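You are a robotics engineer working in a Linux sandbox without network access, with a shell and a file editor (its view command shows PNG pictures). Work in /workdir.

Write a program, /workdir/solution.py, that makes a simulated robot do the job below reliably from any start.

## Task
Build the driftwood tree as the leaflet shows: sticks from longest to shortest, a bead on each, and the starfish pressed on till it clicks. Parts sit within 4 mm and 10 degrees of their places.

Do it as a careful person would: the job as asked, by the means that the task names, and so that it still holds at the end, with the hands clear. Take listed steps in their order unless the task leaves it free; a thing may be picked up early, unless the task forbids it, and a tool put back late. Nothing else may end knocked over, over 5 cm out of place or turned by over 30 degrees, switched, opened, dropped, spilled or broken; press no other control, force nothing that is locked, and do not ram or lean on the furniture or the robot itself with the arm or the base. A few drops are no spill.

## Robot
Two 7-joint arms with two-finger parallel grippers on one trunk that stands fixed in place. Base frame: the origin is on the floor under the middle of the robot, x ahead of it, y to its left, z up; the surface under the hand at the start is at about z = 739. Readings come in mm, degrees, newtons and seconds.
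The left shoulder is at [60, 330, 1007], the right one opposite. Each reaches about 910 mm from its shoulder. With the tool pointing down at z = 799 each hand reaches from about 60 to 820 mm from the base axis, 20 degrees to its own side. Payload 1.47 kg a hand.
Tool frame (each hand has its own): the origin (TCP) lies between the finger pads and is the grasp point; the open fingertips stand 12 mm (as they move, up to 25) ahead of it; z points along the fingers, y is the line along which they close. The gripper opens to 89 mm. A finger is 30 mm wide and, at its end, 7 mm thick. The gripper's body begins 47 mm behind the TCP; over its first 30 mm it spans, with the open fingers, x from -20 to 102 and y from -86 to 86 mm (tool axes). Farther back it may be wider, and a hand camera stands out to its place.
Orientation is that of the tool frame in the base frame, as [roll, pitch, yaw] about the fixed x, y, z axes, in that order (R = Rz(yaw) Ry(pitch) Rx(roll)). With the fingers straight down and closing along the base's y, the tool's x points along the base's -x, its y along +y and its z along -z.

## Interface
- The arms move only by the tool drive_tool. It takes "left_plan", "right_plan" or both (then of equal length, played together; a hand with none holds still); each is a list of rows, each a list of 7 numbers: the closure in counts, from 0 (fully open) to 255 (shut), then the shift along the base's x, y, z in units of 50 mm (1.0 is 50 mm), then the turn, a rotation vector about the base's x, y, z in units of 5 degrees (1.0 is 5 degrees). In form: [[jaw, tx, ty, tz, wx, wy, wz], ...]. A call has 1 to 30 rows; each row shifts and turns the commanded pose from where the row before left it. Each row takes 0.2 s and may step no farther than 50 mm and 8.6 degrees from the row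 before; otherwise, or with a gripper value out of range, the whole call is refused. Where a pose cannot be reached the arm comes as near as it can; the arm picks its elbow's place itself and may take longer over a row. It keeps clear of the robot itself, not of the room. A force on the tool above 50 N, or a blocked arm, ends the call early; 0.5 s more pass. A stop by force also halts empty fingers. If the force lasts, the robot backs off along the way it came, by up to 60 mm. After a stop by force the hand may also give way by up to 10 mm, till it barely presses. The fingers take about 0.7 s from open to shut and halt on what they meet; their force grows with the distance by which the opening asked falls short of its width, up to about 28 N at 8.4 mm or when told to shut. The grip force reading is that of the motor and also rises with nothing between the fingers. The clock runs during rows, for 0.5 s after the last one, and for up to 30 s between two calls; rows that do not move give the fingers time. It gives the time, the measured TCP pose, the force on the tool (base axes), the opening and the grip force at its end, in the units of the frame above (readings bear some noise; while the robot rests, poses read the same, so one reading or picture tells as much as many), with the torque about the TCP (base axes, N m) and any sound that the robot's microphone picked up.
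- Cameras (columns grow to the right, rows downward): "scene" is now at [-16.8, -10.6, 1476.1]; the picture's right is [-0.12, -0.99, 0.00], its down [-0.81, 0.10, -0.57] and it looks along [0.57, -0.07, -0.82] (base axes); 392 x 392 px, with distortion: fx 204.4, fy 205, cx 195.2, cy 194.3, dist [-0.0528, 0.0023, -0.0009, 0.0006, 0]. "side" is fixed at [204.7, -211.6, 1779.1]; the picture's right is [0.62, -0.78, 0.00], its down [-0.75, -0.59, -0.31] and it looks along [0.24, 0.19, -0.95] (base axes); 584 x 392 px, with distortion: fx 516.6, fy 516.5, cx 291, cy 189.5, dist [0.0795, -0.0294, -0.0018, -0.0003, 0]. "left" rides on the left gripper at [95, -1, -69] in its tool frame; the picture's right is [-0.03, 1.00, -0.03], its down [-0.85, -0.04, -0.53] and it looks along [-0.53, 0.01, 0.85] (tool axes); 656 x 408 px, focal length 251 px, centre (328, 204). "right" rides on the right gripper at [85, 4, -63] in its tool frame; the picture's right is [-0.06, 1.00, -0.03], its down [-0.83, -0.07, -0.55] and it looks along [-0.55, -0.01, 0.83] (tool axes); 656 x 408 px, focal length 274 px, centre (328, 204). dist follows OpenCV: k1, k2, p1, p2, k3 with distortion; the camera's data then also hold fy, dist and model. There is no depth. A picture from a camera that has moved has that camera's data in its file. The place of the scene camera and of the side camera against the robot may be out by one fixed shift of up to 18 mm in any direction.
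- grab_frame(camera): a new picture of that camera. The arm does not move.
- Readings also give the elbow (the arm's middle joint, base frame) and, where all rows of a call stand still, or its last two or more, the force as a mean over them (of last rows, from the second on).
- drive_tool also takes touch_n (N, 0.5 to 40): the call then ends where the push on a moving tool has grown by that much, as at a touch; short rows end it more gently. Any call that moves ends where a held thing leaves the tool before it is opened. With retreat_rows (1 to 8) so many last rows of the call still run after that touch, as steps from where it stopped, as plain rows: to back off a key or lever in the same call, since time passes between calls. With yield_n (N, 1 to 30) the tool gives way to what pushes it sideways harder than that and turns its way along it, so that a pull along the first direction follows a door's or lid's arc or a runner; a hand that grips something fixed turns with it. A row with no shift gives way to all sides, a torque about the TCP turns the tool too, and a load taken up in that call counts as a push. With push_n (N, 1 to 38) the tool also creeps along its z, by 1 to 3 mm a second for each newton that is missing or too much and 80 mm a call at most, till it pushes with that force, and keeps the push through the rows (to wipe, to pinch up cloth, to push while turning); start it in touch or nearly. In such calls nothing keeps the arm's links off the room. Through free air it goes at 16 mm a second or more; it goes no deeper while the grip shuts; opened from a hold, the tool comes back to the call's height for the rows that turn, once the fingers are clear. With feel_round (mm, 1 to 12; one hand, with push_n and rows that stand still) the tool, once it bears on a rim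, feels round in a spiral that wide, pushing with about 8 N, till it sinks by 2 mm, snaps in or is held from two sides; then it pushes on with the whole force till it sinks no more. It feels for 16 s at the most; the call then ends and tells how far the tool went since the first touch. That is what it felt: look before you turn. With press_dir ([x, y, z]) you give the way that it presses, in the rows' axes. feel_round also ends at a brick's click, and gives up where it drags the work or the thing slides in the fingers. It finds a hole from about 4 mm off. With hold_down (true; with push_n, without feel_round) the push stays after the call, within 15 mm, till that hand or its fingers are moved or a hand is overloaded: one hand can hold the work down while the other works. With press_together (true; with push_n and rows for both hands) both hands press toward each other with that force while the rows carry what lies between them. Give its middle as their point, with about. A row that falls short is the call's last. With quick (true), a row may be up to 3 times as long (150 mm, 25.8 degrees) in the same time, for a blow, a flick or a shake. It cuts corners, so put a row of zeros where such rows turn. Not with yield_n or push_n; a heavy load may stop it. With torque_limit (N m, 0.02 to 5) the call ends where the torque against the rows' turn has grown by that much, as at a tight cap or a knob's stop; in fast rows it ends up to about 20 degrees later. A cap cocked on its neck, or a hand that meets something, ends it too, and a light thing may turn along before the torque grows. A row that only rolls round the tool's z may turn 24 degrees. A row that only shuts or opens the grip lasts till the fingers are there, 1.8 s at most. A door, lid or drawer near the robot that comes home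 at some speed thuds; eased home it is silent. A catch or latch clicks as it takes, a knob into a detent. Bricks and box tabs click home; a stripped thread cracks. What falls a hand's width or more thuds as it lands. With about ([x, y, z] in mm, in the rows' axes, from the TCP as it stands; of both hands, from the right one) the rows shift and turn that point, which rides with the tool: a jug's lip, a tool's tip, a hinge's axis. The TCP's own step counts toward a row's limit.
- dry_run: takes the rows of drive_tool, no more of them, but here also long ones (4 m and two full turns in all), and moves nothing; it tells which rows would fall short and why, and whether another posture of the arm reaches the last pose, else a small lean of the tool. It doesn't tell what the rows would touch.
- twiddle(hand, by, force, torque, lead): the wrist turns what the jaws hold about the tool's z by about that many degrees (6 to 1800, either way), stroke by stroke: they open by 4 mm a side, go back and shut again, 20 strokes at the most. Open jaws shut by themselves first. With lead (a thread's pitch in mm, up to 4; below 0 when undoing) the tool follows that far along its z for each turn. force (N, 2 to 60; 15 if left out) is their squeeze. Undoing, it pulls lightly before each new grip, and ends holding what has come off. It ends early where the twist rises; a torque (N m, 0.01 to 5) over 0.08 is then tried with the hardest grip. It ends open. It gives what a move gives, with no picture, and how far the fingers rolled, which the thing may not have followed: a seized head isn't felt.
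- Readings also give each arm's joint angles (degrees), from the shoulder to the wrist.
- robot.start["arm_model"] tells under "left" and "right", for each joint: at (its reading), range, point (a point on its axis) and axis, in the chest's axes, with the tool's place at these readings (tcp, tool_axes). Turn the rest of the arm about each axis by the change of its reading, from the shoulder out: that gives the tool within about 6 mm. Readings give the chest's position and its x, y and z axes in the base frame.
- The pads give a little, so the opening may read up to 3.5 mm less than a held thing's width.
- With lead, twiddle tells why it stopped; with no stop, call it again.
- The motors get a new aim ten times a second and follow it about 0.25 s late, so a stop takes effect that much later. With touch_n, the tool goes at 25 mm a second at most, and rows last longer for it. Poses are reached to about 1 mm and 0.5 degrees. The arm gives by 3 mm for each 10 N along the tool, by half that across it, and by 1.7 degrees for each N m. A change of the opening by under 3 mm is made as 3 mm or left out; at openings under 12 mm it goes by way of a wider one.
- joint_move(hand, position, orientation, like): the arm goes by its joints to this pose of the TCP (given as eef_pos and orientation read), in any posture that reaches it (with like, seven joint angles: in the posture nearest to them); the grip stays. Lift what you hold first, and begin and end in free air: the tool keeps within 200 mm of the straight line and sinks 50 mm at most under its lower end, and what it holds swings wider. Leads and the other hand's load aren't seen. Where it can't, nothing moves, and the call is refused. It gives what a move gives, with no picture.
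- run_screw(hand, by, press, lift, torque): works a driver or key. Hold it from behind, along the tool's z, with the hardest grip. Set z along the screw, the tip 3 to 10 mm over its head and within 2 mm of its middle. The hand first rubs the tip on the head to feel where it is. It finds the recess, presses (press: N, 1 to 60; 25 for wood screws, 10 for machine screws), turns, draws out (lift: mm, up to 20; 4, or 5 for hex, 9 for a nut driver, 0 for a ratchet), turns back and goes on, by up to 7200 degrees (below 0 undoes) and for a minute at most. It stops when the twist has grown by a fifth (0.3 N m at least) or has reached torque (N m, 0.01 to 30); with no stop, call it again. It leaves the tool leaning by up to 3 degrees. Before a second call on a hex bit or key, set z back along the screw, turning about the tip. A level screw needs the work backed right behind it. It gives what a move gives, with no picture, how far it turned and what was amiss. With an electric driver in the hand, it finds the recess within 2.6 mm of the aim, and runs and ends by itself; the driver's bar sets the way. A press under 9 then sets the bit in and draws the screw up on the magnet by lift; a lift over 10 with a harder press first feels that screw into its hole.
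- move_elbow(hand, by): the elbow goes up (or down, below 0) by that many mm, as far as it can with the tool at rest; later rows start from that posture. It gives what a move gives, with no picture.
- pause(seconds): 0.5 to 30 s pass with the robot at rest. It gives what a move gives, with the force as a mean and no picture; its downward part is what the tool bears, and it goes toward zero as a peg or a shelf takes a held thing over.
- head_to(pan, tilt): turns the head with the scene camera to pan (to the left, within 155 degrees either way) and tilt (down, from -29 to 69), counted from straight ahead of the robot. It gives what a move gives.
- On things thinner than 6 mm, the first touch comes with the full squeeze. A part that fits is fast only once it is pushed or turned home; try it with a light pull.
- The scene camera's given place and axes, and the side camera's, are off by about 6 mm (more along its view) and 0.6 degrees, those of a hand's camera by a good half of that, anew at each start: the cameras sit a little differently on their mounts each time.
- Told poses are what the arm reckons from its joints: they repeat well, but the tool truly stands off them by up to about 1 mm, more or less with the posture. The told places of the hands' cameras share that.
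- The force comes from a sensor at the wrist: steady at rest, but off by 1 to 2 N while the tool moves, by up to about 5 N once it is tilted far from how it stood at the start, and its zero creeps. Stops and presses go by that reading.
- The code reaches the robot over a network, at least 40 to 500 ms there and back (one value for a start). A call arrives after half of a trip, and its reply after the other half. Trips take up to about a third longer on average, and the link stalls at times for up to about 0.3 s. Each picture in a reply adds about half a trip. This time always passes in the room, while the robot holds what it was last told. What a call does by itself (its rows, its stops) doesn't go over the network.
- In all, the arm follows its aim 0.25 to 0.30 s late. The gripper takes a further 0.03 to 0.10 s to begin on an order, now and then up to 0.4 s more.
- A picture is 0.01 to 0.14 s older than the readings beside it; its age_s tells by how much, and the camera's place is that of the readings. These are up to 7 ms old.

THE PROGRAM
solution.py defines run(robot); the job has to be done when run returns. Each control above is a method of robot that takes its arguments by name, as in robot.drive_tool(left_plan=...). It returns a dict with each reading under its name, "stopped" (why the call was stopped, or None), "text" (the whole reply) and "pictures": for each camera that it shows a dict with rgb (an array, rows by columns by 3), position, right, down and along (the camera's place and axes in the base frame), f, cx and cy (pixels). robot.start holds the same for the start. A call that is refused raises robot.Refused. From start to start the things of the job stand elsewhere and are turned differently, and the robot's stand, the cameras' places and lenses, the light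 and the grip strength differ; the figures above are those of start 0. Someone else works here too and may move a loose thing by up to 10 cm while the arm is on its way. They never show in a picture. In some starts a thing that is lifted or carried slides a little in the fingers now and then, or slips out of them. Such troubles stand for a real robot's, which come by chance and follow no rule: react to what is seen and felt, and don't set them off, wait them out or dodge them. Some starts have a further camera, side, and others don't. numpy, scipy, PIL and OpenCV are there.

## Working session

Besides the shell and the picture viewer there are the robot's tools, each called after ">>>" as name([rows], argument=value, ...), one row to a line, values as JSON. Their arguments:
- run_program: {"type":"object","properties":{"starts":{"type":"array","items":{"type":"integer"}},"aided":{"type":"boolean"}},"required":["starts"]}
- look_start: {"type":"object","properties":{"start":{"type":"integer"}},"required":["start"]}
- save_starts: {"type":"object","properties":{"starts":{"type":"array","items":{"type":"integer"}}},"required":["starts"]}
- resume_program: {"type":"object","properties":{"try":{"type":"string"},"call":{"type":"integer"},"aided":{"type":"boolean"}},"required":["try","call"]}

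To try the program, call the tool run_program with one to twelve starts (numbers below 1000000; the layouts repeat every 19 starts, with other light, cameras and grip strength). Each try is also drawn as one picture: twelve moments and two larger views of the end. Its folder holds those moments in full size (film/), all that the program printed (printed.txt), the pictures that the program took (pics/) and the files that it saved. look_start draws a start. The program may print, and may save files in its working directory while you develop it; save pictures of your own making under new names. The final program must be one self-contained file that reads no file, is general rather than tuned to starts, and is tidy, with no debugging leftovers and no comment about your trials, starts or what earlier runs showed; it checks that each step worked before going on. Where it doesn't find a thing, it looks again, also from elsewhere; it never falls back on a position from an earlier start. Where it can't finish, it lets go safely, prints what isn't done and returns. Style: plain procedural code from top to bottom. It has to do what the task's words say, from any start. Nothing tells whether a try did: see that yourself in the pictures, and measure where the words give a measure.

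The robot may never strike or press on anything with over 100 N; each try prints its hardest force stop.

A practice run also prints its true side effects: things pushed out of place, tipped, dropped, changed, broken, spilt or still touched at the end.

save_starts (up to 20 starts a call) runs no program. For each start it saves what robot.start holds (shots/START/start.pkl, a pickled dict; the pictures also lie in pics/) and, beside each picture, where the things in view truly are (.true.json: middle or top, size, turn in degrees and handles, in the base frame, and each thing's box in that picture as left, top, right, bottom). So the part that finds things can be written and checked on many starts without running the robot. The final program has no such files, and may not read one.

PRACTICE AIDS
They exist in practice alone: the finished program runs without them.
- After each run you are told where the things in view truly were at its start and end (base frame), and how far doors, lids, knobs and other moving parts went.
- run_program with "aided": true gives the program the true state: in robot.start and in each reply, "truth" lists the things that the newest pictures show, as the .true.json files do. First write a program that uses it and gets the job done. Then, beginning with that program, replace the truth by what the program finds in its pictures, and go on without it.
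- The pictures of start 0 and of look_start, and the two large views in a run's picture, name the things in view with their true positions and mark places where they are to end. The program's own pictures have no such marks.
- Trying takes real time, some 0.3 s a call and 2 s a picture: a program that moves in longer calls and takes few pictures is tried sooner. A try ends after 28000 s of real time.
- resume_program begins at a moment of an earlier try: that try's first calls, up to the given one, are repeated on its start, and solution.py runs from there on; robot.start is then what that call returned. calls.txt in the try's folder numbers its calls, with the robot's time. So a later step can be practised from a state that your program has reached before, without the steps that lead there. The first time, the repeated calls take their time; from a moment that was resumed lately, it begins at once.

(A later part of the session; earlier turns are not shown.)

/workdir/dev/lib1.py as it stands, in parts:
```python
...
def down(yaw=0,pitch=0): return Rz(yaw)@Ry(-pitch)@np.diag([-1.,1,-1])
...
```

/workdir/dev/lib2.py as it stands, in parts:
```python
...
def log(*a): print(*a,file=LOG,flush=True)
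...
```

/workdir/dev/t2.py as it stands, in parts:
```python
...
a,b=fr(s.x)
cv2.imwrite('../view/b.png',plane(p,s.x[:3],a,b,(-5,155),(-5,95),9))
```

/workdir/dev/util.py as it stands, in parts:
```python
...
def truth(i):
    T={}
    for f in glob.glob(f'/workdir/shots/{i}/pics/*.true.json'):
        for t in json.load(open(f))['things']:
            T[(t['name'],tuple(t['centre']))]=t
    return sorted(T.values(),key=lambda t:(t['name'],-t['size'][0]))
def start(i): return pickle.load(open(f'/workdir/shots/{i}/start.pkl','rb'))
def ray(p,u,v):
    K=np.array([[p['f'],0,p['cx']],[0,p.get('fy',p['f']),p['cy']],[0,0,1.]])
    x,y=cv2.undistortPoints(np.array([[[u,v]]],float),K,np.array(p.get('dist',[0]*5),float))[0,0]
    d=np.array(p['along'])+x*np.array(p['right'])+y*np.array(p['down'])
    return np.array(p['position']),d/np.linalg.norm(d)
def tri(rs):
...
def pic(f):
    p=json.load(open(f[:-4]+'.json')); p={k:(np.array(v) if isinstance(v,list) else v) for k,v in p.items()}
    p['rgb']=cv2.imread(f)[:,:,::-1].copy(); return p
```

View /workdir/view/a.png

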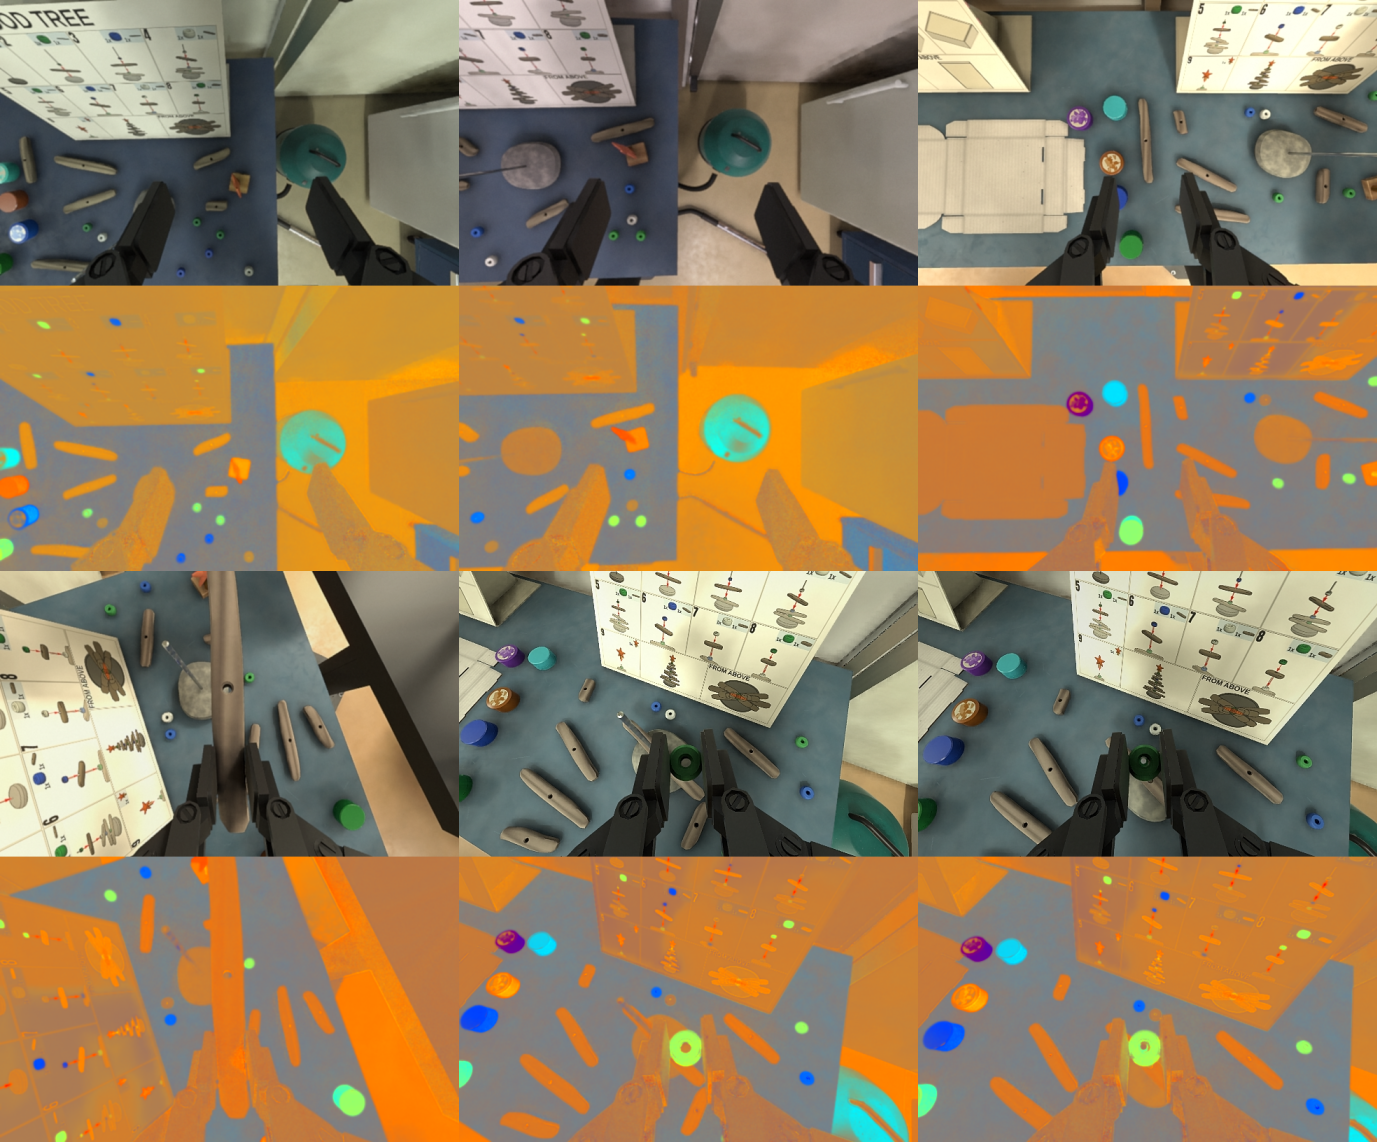

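```bash
cd /workdir; mkdir -p src; cat > src/a_head.py <<'E'
"""Builds the driftwood tree: sticks and beads threaded on the rod, the starfish pressed on top.

Lengths are in mm, angles in degrees. A hand's pose is given by the place of the lower corner of
its fingertips, its heading (the level direction in which the fingers lean) and its lean from
straight down. A part is pinched with that corner at its hole; with the hand leaning well over,
the rod passes clear of the gripper and its camera, so the part is led right down to its seat.
"""
from types import SimpleNamespace as Record

import cv2
import numpy as np
from scipy import ndimage, optimize
from scipy.spatial.transform import Rotation

# The kit at its nominal size; the size of the kit at hand is measured.
STICK_LENGTHS = np.linspace(200, 57, 7)
STICK_TURNS = (2, 22, -18, 13, -17, 13, 4)  # from the stone's long axis, as in the leaflet's top view
WIDTH = {"stick": 24.0, "bead": 21.0, "star": 15.0}
HEIGHT = {"stick": 16.3, "bead": 11.5, "star": 71.0}
STONE_AXES, STONE_HEIGHT = (63.0, 54.0), 38.0
ROD_RADIUS, ROD_HEIGHT, HOLE_RADIUS = 3.0, 247.0, 4.0
STAR_SPAN, BLOCK_HEIGHT, SOCKET_DEPTH = 61.0, 13.0, 15.5
LEAFLET_SIZE, LEAFLET_SLOPE = (420.0, 297.0), 60.0

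# The robot.
HANDS = ("left", "right")
SIDE = {"left": 1, "right": -1}
CORNER = np.array([-15.0, 0.0, 25.0])  # of the fingertips, in the tool frame
FULL_OPENING = 88.8
UP = np.array([0.0, 0.0, 1.0])

# The part of the room that is mapped: lowest x and y, and extent.
AREA_ORIGIN, AREA_SIZE = np.array([150.0, -580.0]), (760, 1200)


class Trouble(Exception):
    """A step did not go as it should."""


# ---------------------------------------------------------------- geometry

def level(angle):
    """The level unit vector at this angle from the base's x axis."""
    return np.array([np.cos(np.radians(angle)), np.sin(np.radians(angle)), 0.0])


def bearing(vector):
    return np.degrees(np.arctan2(vector[1], vector[0]))


def wrap(angle, period=360.0):
    return (angle + period / 2) % period - period / 2


def at(xy, z):
    return np.array([xy[0], xy[1], z])


def apart(a, b):
    """Level distance between two places."""
    return np.hypot(a[0] - b[0], a[1] - b[1])


def attitude(heading, lean):
    return Rotation.from_euler("ZY", [heading, -lean], degrees=True).as_matrix() @ np.diag([1.0, -1, -1])


def disc(diameter):
    size = int(diameter) | 1
    return cv2.getStructuringElement(cv2.MORPH_ELLIPSE, (size, size))


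def outline(points):
    """Middle, direction, length and mean width of a patch of points, one for each square mm."""
    middle = points.mean(0)
    axis = np.linalg.eigh(np.cov(points.T))[1][:, 1]
    length = np.ptp((points - middle) @ axis)
    return Record(xy=middle, yaw=wrap(bearing(axis), 180), length=length, width=len(points) / length,
                  breadth=np.ptp((points - middle) @ [-axis[1], axis[0]]))


E
cat > src/c_pics.py <<'E'
# ---------------------------------------------------------------- pictures

def make_view(arm, picture):
    """A hand camera's picture as channels warm (red over blue), green and light, all logarithmic
    and counted from the table's colour, and a fourth that is 1 where no finger is in the way."""
    red, green, blue = np.log(cv2.GaussianBlur(picture["rgb"].astype(np.float32), (0, 0), 0.6) + 6).transpose(2, 0, 1)
    view = Record(
        arm=arm, told_place=np.array(picture["position"], float),
        told_axes=np.array([picture["right"], picture["down"], picture["along"]], float).T,
        lens=np.array([[picture["f"], 0, picture["cx"]], [0, picture["f"], picture["cy"]], [0, 0, 1]]),
        image=np.dstack([red - blue, green - (red + blue) / 2, (red + green + blue) / 3, np.ones_like(red)]))
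    clear = np.ones(red.shape, np.uint8)
    for side in (1, -1):
        inner = arm.opening / 2
        finger = [(x, side * y, z) for x in (-16, 16) for y, z in
                  ((inner, 25), (inner + 9, 25), (inner, -20), (inner + 22, -10), (10, -50), (inner + 45, -50))]
        pixels = project(view, arm.tcp + np.array(finger) @ arm.axes.T)
        cv2.fillConvexPoly(clear, cv2.convexHull(np.int32(pixels)), 0)
    view.image[..., 3] = cv2.erode(clear, disc(15), borderValue=1)
    return view


def camera(view):
    """Place and axes of a view's camera, with the correction found for its mount."""
    mount = view.arm.mount
    return (view.told_place + view.told_axes @ mount[:3],
            view.told_axes @ Rotation.from_rotvec(mount[3:], degrees=True).as_matrix())


def project(view, points):
    place, axes = camera(view)
    seen = (points - place) @ axes @ view.lens.T
    return seen[..., :2] / np.maximum(seen[..., 2:], 1.0)


def on_level(view, pixels, z):
    """Where the rays through these pixels meet the level z."""
    place, axes = camera(view)
    rays = np.insert(pixels, 2, 1.0, axis=-1) @ np.linalg.inv(view.lens).T @ axes.T
    return place + rays * ((z - place[2]) / rays[..., 2])[..., None]


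def sample(view, points):
    """The view's channels at these points of the room; all 0 outside the picture."""
    pixels = project(view, points).astype(np.float32)
    rows = pixels.reshape(-1, pixels.shape[-2], 2)
    values = cv2.remap(view.image, rows, None, cv2.INTER_LINEAR).reshape(*pixels.shape[:-1], 4)
    inside = ((pixels >= 0) & (pixels <= np.array(view.image.shape[1::-1]) - 1)).all(-1)
    return (values - view.arm.table_colour) * inside[..., None]


def lattice(origin, size, z, step=1.0):
    """Points on the level z, rows along x and columns along y."""
    x, y = np.mgrid[0:size[0]:step, 0:size[1]:step].astype(np.float32)
    return np.dstack([x + origin[0], y + origin[1], np.full_like(x, z)])


def learn_table_colour(arm, views, table):
    """The commonest colour in the middle of the work area, as this arm's camera sees it."""
    arm.table_colour = np.zeros(4, np.float32)
    values = np.vstack([sample(view, lattice((380, -220), (240, 480), table, 4)).reshape(-1, 4) for view in views])
    values = values[values[:, 3] > 0.5]
    colour = np.median(values, 0)
    for _ in range(4):
        colour = np.median(values[np.hypot(*(values - colour)[:, :2].T) < 0.12], 0)
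    arm.table_colour[:3] = colour[:3]


def tints(values):
    """How green, blue and pale (wood, stone, white) samples are; 1 is about half way from the table."""
    warm, green, light = values[..., 0], values[..., 1], values[..., 2]
    return {"green": green / 0.25, "blue": -warm / 0.3,
            "white": (warm + 0.25 * np.clip(light, 0, 1) - np.clip(green - 0.1, 0, 1)) / 0.28}


def patches(mask, thinnest):
    """The connected patches of a mask, thin links cut, as arrays of (row, column)."""
    mask = mask.astype(np.uint8)
    gaps, count = ndimage.label(mask == 0)
    mask[(np.bincount(gaps.ravel(), minlength=count + 1) < 150)[gaps]] = 1
    labels, _ = ndimage.label(cv2.morphologyEx(mask, cv2.MORPH_OPEN, disc(thinnest)))
    return [np.argwhere(labels[box] == number + 1) + [box[0].start, box[1].start]
            for number, box in enumerate(ndimage.find_objects(labels))]


def surroundings(values, cells, reach):
    """The samples on a band round a patch, up to reach away from it."""
    low = cells.min(0) - reach
    mask = np.zeros(np.ptp(cells, axis=0) + 2 * reach + 1, np.uint8)
    mask[tuple((cells - low).T)] = 1
    band = np.argwhere(cv2.dilate(mask, disc(2 * reach)) > cv2.dilate(mask, disc(2 * reach - 4))) + low
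    return values[tuple(np.clip(band, 0, np.array(values.shape[:2]) - 1).T)]


def is_table(values):
    return (np.hypot(values[..., 0], values[..., 1] * 1.3) < 0.19) & (values[..., 3] > 0.5)


def spot_parts(view, table):
    """The sticks and beads that lie wholly in view on the table."""
    z = table + 7
    values = sample(view, lattice(AREA_ORIGIN, AREA_SIZE, z))
    place = camera(view)[0]
    found = []
    for colour, tint in tints(values).items():
        for cells in patches((tint > 1) & (values[..., 3] > 0.5), 15):
            if not 220 < len(cells) < 10000:
                continue
            part, around = outline(cells + AREA_ORIGIN), surroundings(values, cells, 6)
            slant = (part.xy - place[:2]) / (place[2] - z)
            if around[:, 3].min() < 0.5 or is_table(around).mean() < 0.55 or np.hypot(*slant) > 0.95:
                continue
            warm = np.median(values[tuple(cells.T)][:, 0])
            if part.length < 28 + 12 * np.hypot(*slant) and warm < 0.55:
                part.kind, part.colour = "bead", colour
            elif colour == "white" and 0.35 < warm < 0.85 and part.length > 48 and part.breadth < 36 + 10 * np.hypot(*slant):
                part.kind, part.colour = "stick", "wood"
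            else:
                continue
            part.view, part.slant, part.pixel = view, slant, project(view, at(part.xy, z))
            found.append(part)
    return found


E
cat > dev/off.py <<'E'
import sys;sys.path.insert(0,'/workdir/dev')
from util import *
def load(*names):
    g={}
    exec(compile(''.join(open(f).read() for f in sorted(glob.glob('/workdir/src/[a-y]_*.py'))),'src','exec'),g);return g
G=load();globals().update({k:v for k,v in G.items() if not k.startswith('__')})
def views(i,run='010'):
    d=start(i);arms={};mnt={}
    for h in HANDS:
        arms[h]=Record(name=h,mount=np.zeros(6),opening=88.8,table_colour=np.zeros(4,'f4'))
        p=d['pictures'][h];R=Rotation.from_euler('xyz',d[h+'_orientation'],degrees=True).as_matrix()
        mnt[h]=(R.T@(np.array(p['position'])-d[h+'_eef_pos']),R.T@np.array([p['right'],p['down'],p['along']]).T)
    V=[]
    for f in sorted(glob.glob(f'/workdir/runs/{run}_start{i}/pics/*_[lr]*.png'))[2:]:
        p=pic(f);h=f.split('_')[-1][:-4];a=arms[h]
        a.axes=np.array([p['right'],p['down'],p['along']]).T@mnt[h][1].T;a.tcp=p['position']-a.axes@mnt[h][0]
        v=make_view(a,p);v.rgb=p['rgb'];V.append(v)
    for h in HANDS: learn_table_colour(arms[h],[v for v in V if v.arm is arms[h]],739)
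    return arms,V
E
cat > /tmp/a.py <<'E'
import sys;sys.path.insert(0,'dev')
from off import *
import time
L=[]
for i in range(12):
    arms,V=views(i);T=truth(i);tz=T[-1]['foot_top_z'][0]
    cnt={k:0 for k in range(14)};fp=[]
    t0=time.time()
    for n,v in enumerate(V):
        for p in spot_parts(v,tz):
            k=min(range(len(T)),key=lambda k:apart(T[k]['centre'],p.xy));t=T[k]
            if apart(t['centre'],p.xy)<12 and p.kind in t['name']:
                cnt[k]+=1
                if p.kind=='stick':L.append((k,p.length-t['size'][0],abs(p.slant@level(p.yaw)[:2]),wrap(p.yaw-t['yaw'],180)))
            else: fp.append((n,p.kind,p.colour,np.round(p.xy).tolist(),round(p.length)))
    print(i,len(T),list(cnt.values()),fp,round(time.time()-t0,1))
L=np.array(L)
for k in range(7):
    l=L[L[:,0]==k];c=np.polyfit(l[:,2],l[:,1],1);print(k,np.round(c,1),np.round(np.std(l[:,1]-np.polyval(c,l[:,2])),1),np.round(np.percentile(l[:,3],[2,25,50,75,98]),1))
E
python /tmp/a.py
```

```text
0 16 [3, 3, 2, 3, 3, 3, 7, 4, 3, 3, 4, 8, 8, 2] [] 1.0
1 16 [4, 2, 4, 4, 2, 4, 3, 5, 5, 3, 9, 5, 5, 5] [(0, 'bead', 'white', [601.0, -109.0], 26), (4, 'stick', 'wood', [582.0, 168.0], 62), (4, 'stick', 'wood', [588.0, 62.0], 143), (5, 'bead', 'blue', [878.0, -24.0], 17)] 1.0
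2 16 [3, 3, 5, 5, 3, 4, 3, 5, 4, 5, 4, 4, 5, 4] [(0, 'bead', 'blue', [437.0, 411.0], 26), (3, 'bead', 'green', [613.0, 390.0], 32)] 1.0
3 16 [3, 4, 1, 3, 4, 3, 4, 3, 3, 3, 3, 4, 3, 3] [(3, 'bead', 'blue', [342.0, 488.0], 28)] 1.0
4 16 [3, 3, 4, 3, 2, 2, 4, 3, 1, 5, 5, 4, 4, 5] [(0, 'bead', 'blue', [412.0, 357.0], 31), (2, 'stick', 'wood', [728.0, 602.0], 192), (4, 'bead', 'white', [482.0, 113.0], 29)] 1.0
5 16 [3, 4, 3, 6, 2, 4, 7, 5, 5, 3, 4, 3, 4, 3] [(0, 'bead', 'blue', [444.0, 389.0], 30), (0, 'stick', 'wood', [655.0, -103.0], 83), (0, 'stick', 'wood', [657.0, -28.0], 73)] 1.0
6 16 [3, 3, 3, 7, 3, 4, 4, 3, 3, 4, 5, 4, 5, 4] [] 1.0
7 16 [2, 3, 2, 2, 3, 3, 3, 4, 5, 5, 4, 4, 4, 4] [(0, 'bead', 'blue', [436.0, 472.0], 26), (3, 'bead', 'blue', [435.0, 473.0], 26)] 1.0
8 16 [5, 5, 7, 4, 5, 6, 5, 5, 5, 2, 3, 6, 2, 2] [] 1.0
9 16 [1, 4, 2, 3, 3, 2, 3, 3, 5, 3, 3, 4, 4, 3] [(5, 'bead', 'white', [507.0, 254.0], 20)] 1.0
10 16 [1, 2, 2, 3, 0, 5, 3, 7, 5, 5, 5, 7, 5, 6] [(0, 'bead', 'blue', [436.0, 333.0], 25), (2, 'stick', 'wood', [767.0, 599.0], 194)] 1.0
11 16 [2, 3, 2, 3, 3, 4, 4, 5, 3, 4, 7, 5, 4, 3] [(0, 'bead', 'blue', [584.0, 434.0], 22), (2, 'bead', 'blue', [580.0, 436.0], 22), (3, 'bead', 'blue', [583.0, 434.0], 21)] 1.0
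0 [7.2 1.3] 2.0 [1.  1.4 1.7 1.9 2.6]
1 [6.7 1.5] 1.9 [-2.2 -1.8 -1.6 -1.2 -0.5]
2 [2.7 2.9] 1.6 [0.5 0.9 1.2 1.5 2.3]
3 [4.8 1.6] 3.1 [-2.4 -1.8 -1.2 -0.7 -0. ]
4 [6.  2.5] 2.3 [3.1 3.4 3.8 4.2 4.9]
5 [6.1 1.7] 1.2 [-4.9 -4.  -3.8 -3.3 -2.7]
6 [6.4 1.8] 1.4 [2.4 3.2 3.7 4.3 5.6]
```

```bash
cd /workdir
cat > /tmp/a.py <<'E'
import sys;sys.path.insert(0,'dev')
from off import *
rows=[]
for i in (0,3,4,7,9):
    arms,V=views(i);T=truth(i);tz=T[-1]['foot_top_z'][0]
    for rank in (0,2):
        r=[]
        for t in T[2:14]:
            c=np.array([*t['centre'][:2],t['foot_top_z'][1]])
            vs=sorted([v for v in V if sample(v,c[None])[0,3]>.5],key=lambda v:apart(v.told_place,c))
            v=vs[min(rank,len(vs)-1)]
            px=project(v,lattice(c[:2]-20,(40,40),c[2],1/3)).astype('f4')
            r.append(np.clip(cv2.remap(v.rgb[:,:,::-1].copy(),px,None,cv2.INTER_LINEAR)*1.5,0,255).astype('u1'))
        rows.append(np.hstack(r))
cv2.imwrite('view/a.png',np.vstack(rows))
E
python /tmp/a.py
```

```text
(no output)
```

View /workdir/view/a.png

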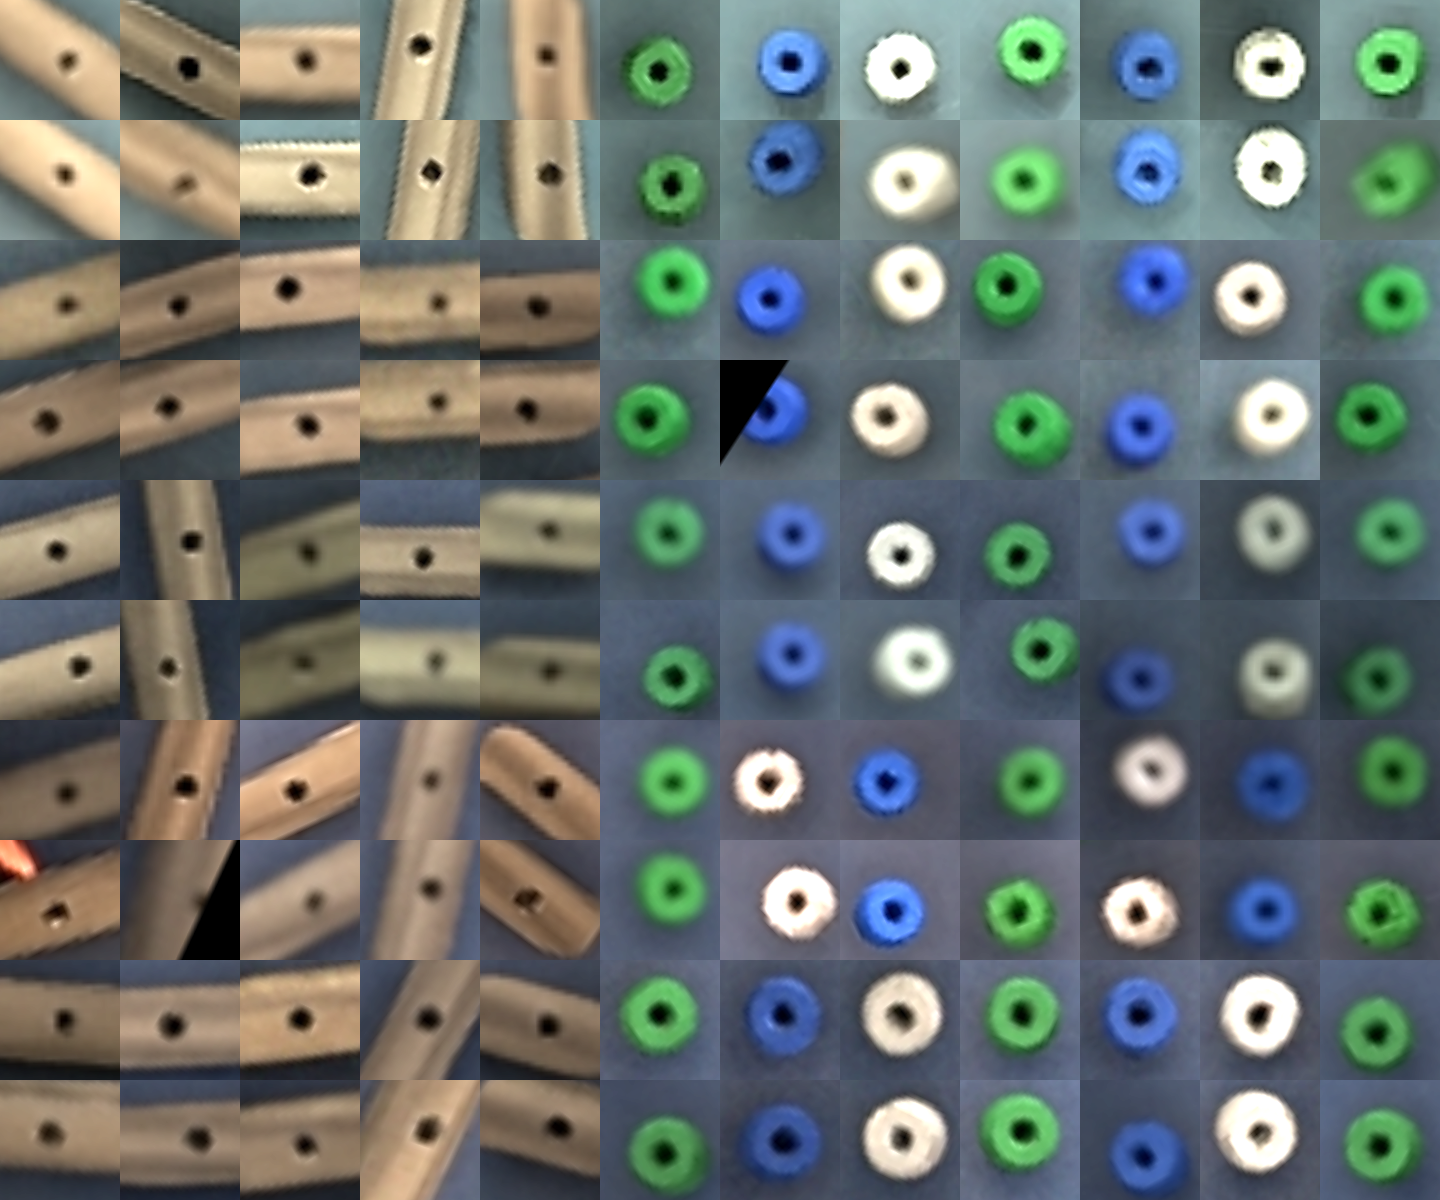

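```bash
cd /workdir; cat >> dev/off.py <<'E'
def pview(f,arms):
    r,q=pickle.load(open(f,'rb'));h,p=list(r['pictures'].items())[0];a=arms[h]
    a.tcp=np.array(q[h+'_eef_pos']);a.axes=Rotation.from_euler('xyz',q[h+'_orientation'],degrees=True).as_matrix();a.opening=q[h+'_gripper_width']
    v=make_view(a,p);v.rgb=p['rgb'];v.corner=a.tcp+a.axes@CORNER;v.truth=r.get('truth');return v
def rgbat(v,P,gain=1.):
    return np.clip(cv2.remap(v.rgb[:,:,::-1].copy(),project(v,P).astype('f4'),None,cv2.INTER_LINEAR)*gain,0,255).astype('u1')
E
cat > /tmp/a.py <<'E'
import sys;sys.path.insert(0,'dev')
from off import *
arms,V=views(0);o=[]
def curt(v,b,top):
    d=b-v.told_place[:2];t=level(bearing(d)+90)
    z,u=np.mgrid[15:-135:-.25,-15:15:.25]
    im=rgbat(v,at(b,top)+z[...,None]*UP+u[...,None]*t,1.2);cv2.putText(im,str(round(np.hypot(*d))),(2,12),0,.4,(0,255,255));return im
for f in ['007_start0/s3','007_start0/s4','007_start0/b3','007_start0/b4']:
    o.append(curt(pview(f'runs/{f}.pkl',arms),np.array([559,-106.]),986))
for i,ns in((0,(1,4,6)),(4,(1,4,5)),(5,(1,5,4))):
    arms,V=views(i);t=truth(i)[-1]
    for n in ns:o.append(curt(V[n],np.array(t['centre'][:2]),t['foot_top_z'][1]))
cv2.imwrite('view/a.png',np.hstack(o))
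E
python /tmp/a.py
```

```text
(no output)
```

View /workdir/view/a.png

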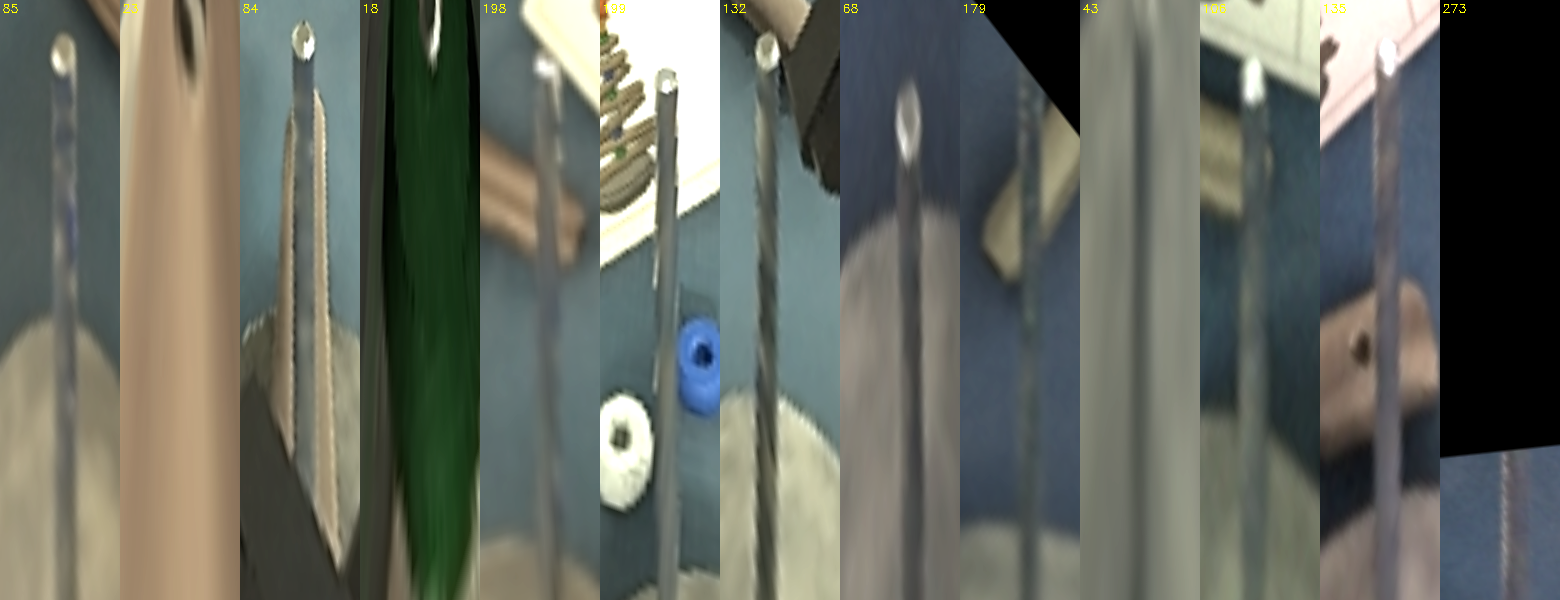

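```bash
cd /workdir; python - <<'E'
s=open('src/c_pics.py').read()
s=s[:s.index('def spot_parts')]
open('src/c_pics.py','w').write(s)
E
cat > src/d_find.py <<'E'
# ---------------------------------------------------------------- finding things in pictures

def dark_spot(view, xy, z, reach):
    """The most hole-like spot within reach of xy on the level z, and how much darker it is than all round it."""
    step, half = 0.5, reach + 7
    light = sample(view, lattice(xy - half, (2 * half, 2 * half), z, step))[..., 2]
    light = cv2.GaussianBlur(light, (0, 0), 1.3 / step)
    around = [np.roll(light, np.int32(np.round(level(a)[:2] * 6.5 / step)), (0, 1)) for a in range(0, 360, 30)]
    inner = np.s_[14:-14, 14:-14]
    depth = (np.mean(around, 0) - light)[inner]
    cell = np.unravel_index(depth.argmax(), depth.shape)
    return xy - reach + np.array(cell) * step, (np.sort(around, 0)[2] - light)[inner][cell]


def spot_parts(view, table):
    """The sticks and beads that lie wholly in view on the table, hole up."""
    z = table + 7
    values = sample(view, lattice(AREA_ORIGIN, AREA_SIZE, z))
    place = camera(view)[0]
    found = []
    for colour, tint in tints(values).items():
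        for cells in patches((tint > 1) & (values[..., 3] > 0.5), 15):
            if not 220 < len(cells) < 10000:
                continue
            part, around = outline(cells + AREA_ORIGIN), surroundings(values, cells, 5)
            slant = (part.xy - place[:2]) / (place[2] - z)
            if around[:, 3].min() < 0.5 or is_table(around).mean() < 0.5 or np.hypot(*slant) > 0.95:
                continue
            warm = np.median(values[tuple(cells.T)][:, 0])
            if part.length < 28 + 12 * np.hypot(*slant) and warm < 0.55:
                part.kind, part.colour = "bead", colour
            elif colour == "white" and 0.35 < warm < 0.85 and part.length > 48 and part.breadth < 36 + 10 * np.hypot(*slant):
                part.kind, part.colour = "stick", "wood"
                part.length -= 1.5 + 6 * abs(slant @ level(part.yaw)[:2])  # blur and the end faces add this much
            else:
                continue
            part.hole, depth = dark_spot(view, part.xy, table + HEIGHT[part.kind], 6)
            if depth > 0.08 and apart(part.hole, part.xy) < 4.5:
                part.view, part.slant, part.pixel = view, np.hypot(*slant), project(view, at(part.xy, z))
                found.append(part)
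    return found


def group_sightings(views, table, within):
    """For each part its sightings in these views, the most upright one first."""
    groups = []
    for part in sorted((part for view in views for part in spot_parts(view, table)), key=lambda part: part.slant):
        same = [group for group in groups if group[0].colour == part.colour and apart(group[0].xy, part.xy) < within]
        if same:
            same[0].append(part)
        else:
            groups.append([part])
    return groups


def calibrate(world, views):
    """Finds the table's height and the cameras' mounts that make all sightings of each part agree."""
    groups = [group for group in group_sightings(views, world.table, 22) if len(group) > 1]
    if len(groups) < 5:
        raise Trouble("too few parts are in sight")

    def misfit(guess):
        world.arms["left"].mount, world.arms["right"].mount, world.table = guess[:6], guess[6:12], guess[12]
        errors = [guess[:12] / np.tile([3, 3, 3, 0.35, 0.35, 0.35], 2)]
        for group in groups:
            places = np.array([on_level(part.view, part.pixel, world.table + HEIGHT[part.kind] / 2) for part in group])
            errors.append((places - places.mean(0))[:, :2].ravel() / 0.6)
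        return np.concatenate(errors)

    misfit(optimize.least_squares(misfit, np.r_[np.zeros(12), world.table], loss="soft_l1").x)


def spot_stone(view, table):
    """The bare stone, if it is wholly in view."""
    z = table + STONE_HEIGHT / 2
    values = sample(view, lattice(AREA_ORIGIN, AREA_SIZE, z))
    for cells in patches((values[..., 0] > 0.16) & (values[..., 3] > 0.5), 41):
        stone, around = outline(cells + AREA_ORIGIN), surroundings(values, cells, 6)
        if 110 < stone.length < 165 and 90 < stone.breadth and around[:, 3].min() > 0.5 and is_table(around).mean() > 0.7:
            place = camera(view)[0]
            stone.slant = apart(stone.xy, place) / (place[2] - z)
            return stone
    return None


def orange(values):
    """How like the starfish samples are, from 0 to 1."""
    return np.clip((values[..., 0] - 2.5 * np.clip(values[..., 1] - 0.12 * values[..., 0] + 0.1, 0, 1) - 0.6) / 0.4, 0, 1)


def spot_star(views, table):
    """The place where the most views agree that something orange stands at the starfish's height."""
    step = 3
    points = lattice(AREA_ORIGIN, AREA_SIZE, table + BLOCK_HEIGHT + 42, step)
    values = np.array([sample(view, points) for view in views])
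    agreed = (orange(values) * values[..., 3]).sum(0) / (values[..., 3].sum(0) + 1)
    return points, cv2.GaussianBlur(agreed, (0, 0), 4 / step)


def bare_table(views, table):
    """The map of where some view shows the table's top, a cell for each square mm."""
    bare = np.zeros(AREA_SIZE, np.uint8)
    for view in views:
        shown = is_table(cv2.blur(sample(view, lattice(AREA_ORIGIN, AREA_SIZE, table + 5)), (3, 3)))
        for cells in patches(shown, 7):
            if len(cells) > 8000:
                bare[tuple(cells.T)] = 1
    labels, _ = ndimage.label(bare)
    return labels == 1 + np.bincount(labels.ravel())[1:].argmax()


def spot_leaflet(bare, stone):
    """The middle and direction of the leaflet's lower edge: where the bare table ends behind the stone."""
    columns = np.arange(-110, 111) + int(stone.xy[1] - AREA_ORIGIN[1])
    rows = len(bare) - bare[::-1, columns].argmax(0)
    slope = np.median(rows[100:] - rows[:-100]) / 100
    point = AREA_ORIGIN + [np.median(rows - slope * (columns - columns.mean())), columns.mean()]
    yaw = -np.degrees(np.arctan(slope))
    ends = []
    for side in (90, -90):
        line = point + 25 * level(yaw)[:2] + np.outer(np.arange(400), level(yaw + side)[:2])
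        ends.append(line[ndimage.map_coordinates(bare, (line - AREA_ORIGIN).T, order=0).argmax()])
    print('leaflet width',apart(*ends))
    return Record(xy=np.mean(ends, 0), yaw=yaw)


def on_leaflet(world, across, upward):
    """Points of the leaflet's sheet, given from its left edge and from its lower one."""
    leaflet, slope = world.leaflet, np.radians(LEAFLET_SLOPE)
    up = level(leaflet.yaw) * np.cos(slope) + UP * np.sin(slope)
    return (at(leaflet.xy, world.table + 3) + (across[..., None] - LEAFLET_SIZE[0] / 2) * level(leaflet.yaw - 90)
            + upward[..., None] * up)


E
cat > /tmp/a.py <<'E'
import sys;sys.path.insert(0,'dev')
from off import *
import time
o=[];o2=[]
for i in (0,1,2,3,4,5,6,7,9,11):
    arms,V=views(i);T=truth(i);tz=T[-1]['foot_top_z'][0]
    t0=time.time()
    w=Record(arms=arms,table=739.);calibrate(w,V[:8])
    gs=group_sightings(V[:8],w.table,8);E=[]
    for g in gs:
        t=min(T,key=lambda t:apart(t['centre'],g[0].xy));E+= [p.xy-t['centre'][:2] for p in g]
    L=np.sort([g[0].length for g in gs if g[0].kind=='stick'])[::-1]
    print(i,len(gs),'tz',round(w.table-tz,1),np.round(arms['left'].mount,1),np.round(arms['right'].mount,1),'E',np.round(np.mean(E,0),1),np.round(np.std(E,0),1),round(np.abs(E).max(),1),'s',round(L.sum()/900*247-T[-1]['size'][2],1))
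    S=sorted([s for s in (spot_stone(v,w.table) for v in V) if s],key=lambda s:s.slant)
    print('   stone',[(round(s.slant,2),np.round(s.xy-T[-1]['centre'][:2],1).tolist(),round(wrap(s.yaw-T[-1]['yaw'],180),1)) for s in S].__repr__().replace('np.float64',''))
    P,A=spot_star(V[:8],w.table);k=np.unravel_index(A.argmax(),A.shape);far=np.hypot(*(P[...,:2]-T[-2]['centre'][:2]).transpose(2,0,1))>50
    print('   star',P[k][:2]-T[-2]['centre'][:2],A.max(),A[~far].max(),A[far].max())
    b=bare_table(V[:8],w.table);w.leaflet=spot_leaflet(b,S[0]);print('   ',w.leaflet,round(time.time()-t0,1))
    u,a=np.mgrid[310:-10:-1,-10:430];o.append(cv2.resize(rgbat(V[8],on_leaflet(w,a,u)),None,fx=.9,fy=.9))
    im=np.dstack([b[::3,::3]*150,b[::3,::3]*150,A*255]).astype('u1')[::-1,::-1];o2.append(im)
o+=[o[0]*0]*2;o2+=[o2[0]*0]*2
cv2.imwrite('view/a.png',np.vstack([np.hstack(o[k:k+4]) for k in (0,4,8)]));cv2.imwrite('view/b.png',np.vstack([np.hstack(o2[k:k+4]) for k in (0,4,8)]))
E
python /tmp/a.py
```

```text
0 14 tz 0.8 [1.9 0.4 2.7 0.2 0.  0.1] [ 3.5  2.7  0.1  0.  -0.  -0.2] E [-0.6 -0.1] [0.7 0.6] 2.1 s -1.2
   stone [((0.03), [-0.2, -1.2], (0.2)), ((0.43), [-0.4, 0.4], (1.7)), ((0.45), [-0.5, -0.1], (-5.7)), ((0.75), [-0.1, 0.5], (2.9)), ((0.77), [-0.7, 1.1], (11.7))]
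   star [1. 0.] 0.8022497 0.8022497 0.59503365
leaflet width 426.0
    namespace(xy=array([732.24482537, -91.12109375]), yaw=np.float64(-6.84277341263094)) 3.4
1 14 tz 0.5 [-0.1 -1.1  1.2  0.1 -0.   0.7] [ 1.4 -3.5 -0.1  0.  -0.2 -0.1] E [0.2 0.2] [0.7 0.6] 1.7 s 1.0
   stone [((0.02), [1.1, -0.2], (-1.3)), ((0.15), [1.3, -0.0], (-3.1)), ((0.17), [0.8, -0.1], (-1.3)), ((0.47), [0.3, 0.6], (-3.4)), ((0.49), [0.8, -0.4], (3.0))]
   star [-1. -1.] 0.8193177 0.8193177 0.4205628
leaflet width 426.0
    namespace(xy=array([675.89759845,  28.45601871]), yaw=np.float64(3.433630362450522)) 3.5
2 14 tz 0.7 [-0.4  4.8 -4.2  0.1  0.  -0.1] [-1.1 -2.1 -1.7  0.  -0.  -0.6] E [ 0.2 -0.8] [0.8 0.9] 3.0 s 0.5
   stone [((0.36), [0.4, -0.8], (-4.0)), ((0.43), [-1.6, 0.1], (-4.5)), ((0.69), [0.3, -0.8], (-10.3))]
   star [-1. -6.] 0.8446792 0.8446792 0.579915
leaflet width 427.0
    namespace(xy=array([717.61620921,  54.83151761]), yaw=np.float64(5.142764557884242)) 3.3
3 14 tz 1.9 [ 0.7  3.3  3.6 -0.1 -0.1  0.2] [-1.7  2.3  1.4 -0.3  0.4  0.6] E [-1.6  0.5] [0.6 0.8] 3.0 s -0.3
   stone [((0.02), [-1.4, 0.4], (1.3)), ((0.11), [-1.6, -0.2], (2.3)), ((0.28), [-1.4, -0.5], (-0.3)), ((0.38), [-1.9, 0.3], (3.2))]
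   star [3. 2.] 0.7716009 0.7716009 0.4848476
leaflet width 425.0
    namespace(xy=array([638.33106538, 105.14442533]), yaw=np.float64(4.004172940709388)) 3.2
4 14 tz 0.2 [ 2.1 -2.3 -6.  -0.2  0.3 -0. ] [ 4.9  1.9  3.1 -0.2 -0.3 -0.4] E [0.8 0.4] [0.6 0.6] 2.0 s 2.5
   stone [((0.03), [0.4, -1.2], (0.6)), ((0.1), [0.4, -0.5], (0.2)), ((0.15), [0.2, -0.3], (0.8)), ((0.41), [0.8, -0.6], (1.5)), ((0.44), [0.3, 0.3], (-3.9))]
   star [ 2. -1.] 0.7644443 0.7644443 0.7404061
leaflet width 428.0
    namespace(xy=array([645.51498151,  -7.50089973]), yaw=np.float64(-1.1457628381751035)) 3.5
5 14 tz 2.9 [ 0.7  1.8 -4.2  0.2 -0.2 -0.2] [-0.5  3.5 -6.3 -0.  -0.1  0.2] E [-0.4  0.4] [0.5 0.6] 1.9 s 2.8
   stone [((0.24), [0.0, -0.3], (-0.5)), ((0.31), [-0.0, -0.1], (-3.4)), ((0.52), [0.3, 0.2], (3.5))]
   star [-4. -2.] 0.8315888 0.8315888 0.55518097
leaflet width 426.00000000000006
    namespace(xy=array([718.61876809,  64.24818764]), yaw=np.float64(0.5729386976834859)) 3.5
6 14 tz 1.4 [-1.9 -0.6 -3.1  0.   0.3  0.4] [ 2.9  1.  -1.8 -0.   0.  -0.2] E [ 0.2 -0.4] [0.7 0.8] 2.0 s 3.8
   stone [((0.15), [-0.4, -1.2], (-1.1)), ((0.16), [-0.3, -0.3], (-1.0)), ((0.46), [-0.6, -1.1], (-1.5)), ((0.47), [0.1, 0.4], (2.8))]
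   star [-1.  0.] 0.7894913 0.7894913 0.39805266
leaflet width 429.00000000000006
    namespace(xy=array([679.92766674,  -7.97022314]), yaw=np.float64(-5.710593137499643)) 3.5
7 14 tz 1.1 [ 4.2 -0.  -0.2 -0.3 -0.2  0. ] [-1.6  3.4  3.6 -0.1  0.3  0.1] E [0.3 0.2] [0.4 0.7] 1.7 s 2.0
   stone [((0.03), [0.7, 0.0], (0.4)), ((0.4), [0.2, -0.9], (-3.9)), ((0.4), [-0.2, 0.3], (2.2)), ((0.72), [0.7, -1.7], (3.4)), ((0.73), [0.3, -1.1], (-10.4))]
   star [-1. -1.] 0.834618 0.834618 0.49859098
leaflet width 426.0
    namespace(xy=array([691.93361321,  88.52243943]), yaw=np.float64(3.433630362450522)) 3.5
9 14 tz 0.9 [-0.   2.3 -4.9  0.1  0.3  0.2] [-0.1  0.3  3.4 -0.   0.2  0.1] E [-0.2 -0.2] [0.7 0.6] 1.6 s 2.7
   stone [((0.08), [-0.6, -1.0], (-1.0)), ((0.3), [-0.4, -0.8], (-0.1)), ((0.32), [-0.4, -0.5], (0.7))]
   star [0. 3.] 0.8194532 0.8194532 0.50714517
leaflet width 426.0
    namespace(xy=array([681.60928373, 115.73212457]), yaw=np.float64(1.7183580016554572)) 3.5
11 14 tz 2.0 [ 0.7  4.6 -4.8  0.1 -0.  -0.2] [ 1.3  1.2 -6.2 -0.1  0.1  0. ] E [ 0.3 -0.2] [0.5 0.6] 1.5 s 0.8
   stone [((0.03), [0.5, -0.5], (0.3)), ((0.31), [0.7, 0.3], (-0.1)), ((0.51), [1.3, 0.1], (-2.2)), ((0.62), [1.5, -0.1], (9.9)), ((0.7), [0.8, 0.6], (-4.4)), ((0.77), [1.4, -0.3], (5.5))]
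   star [ 6. 11.] 0.7975563 0.7975563 0.7474922
leaflet width 426.0
    namespace(xy=array([773.84700618,  55.0891722 ]), yaw=np.float64(-4.573921259900861)) 3.6
```

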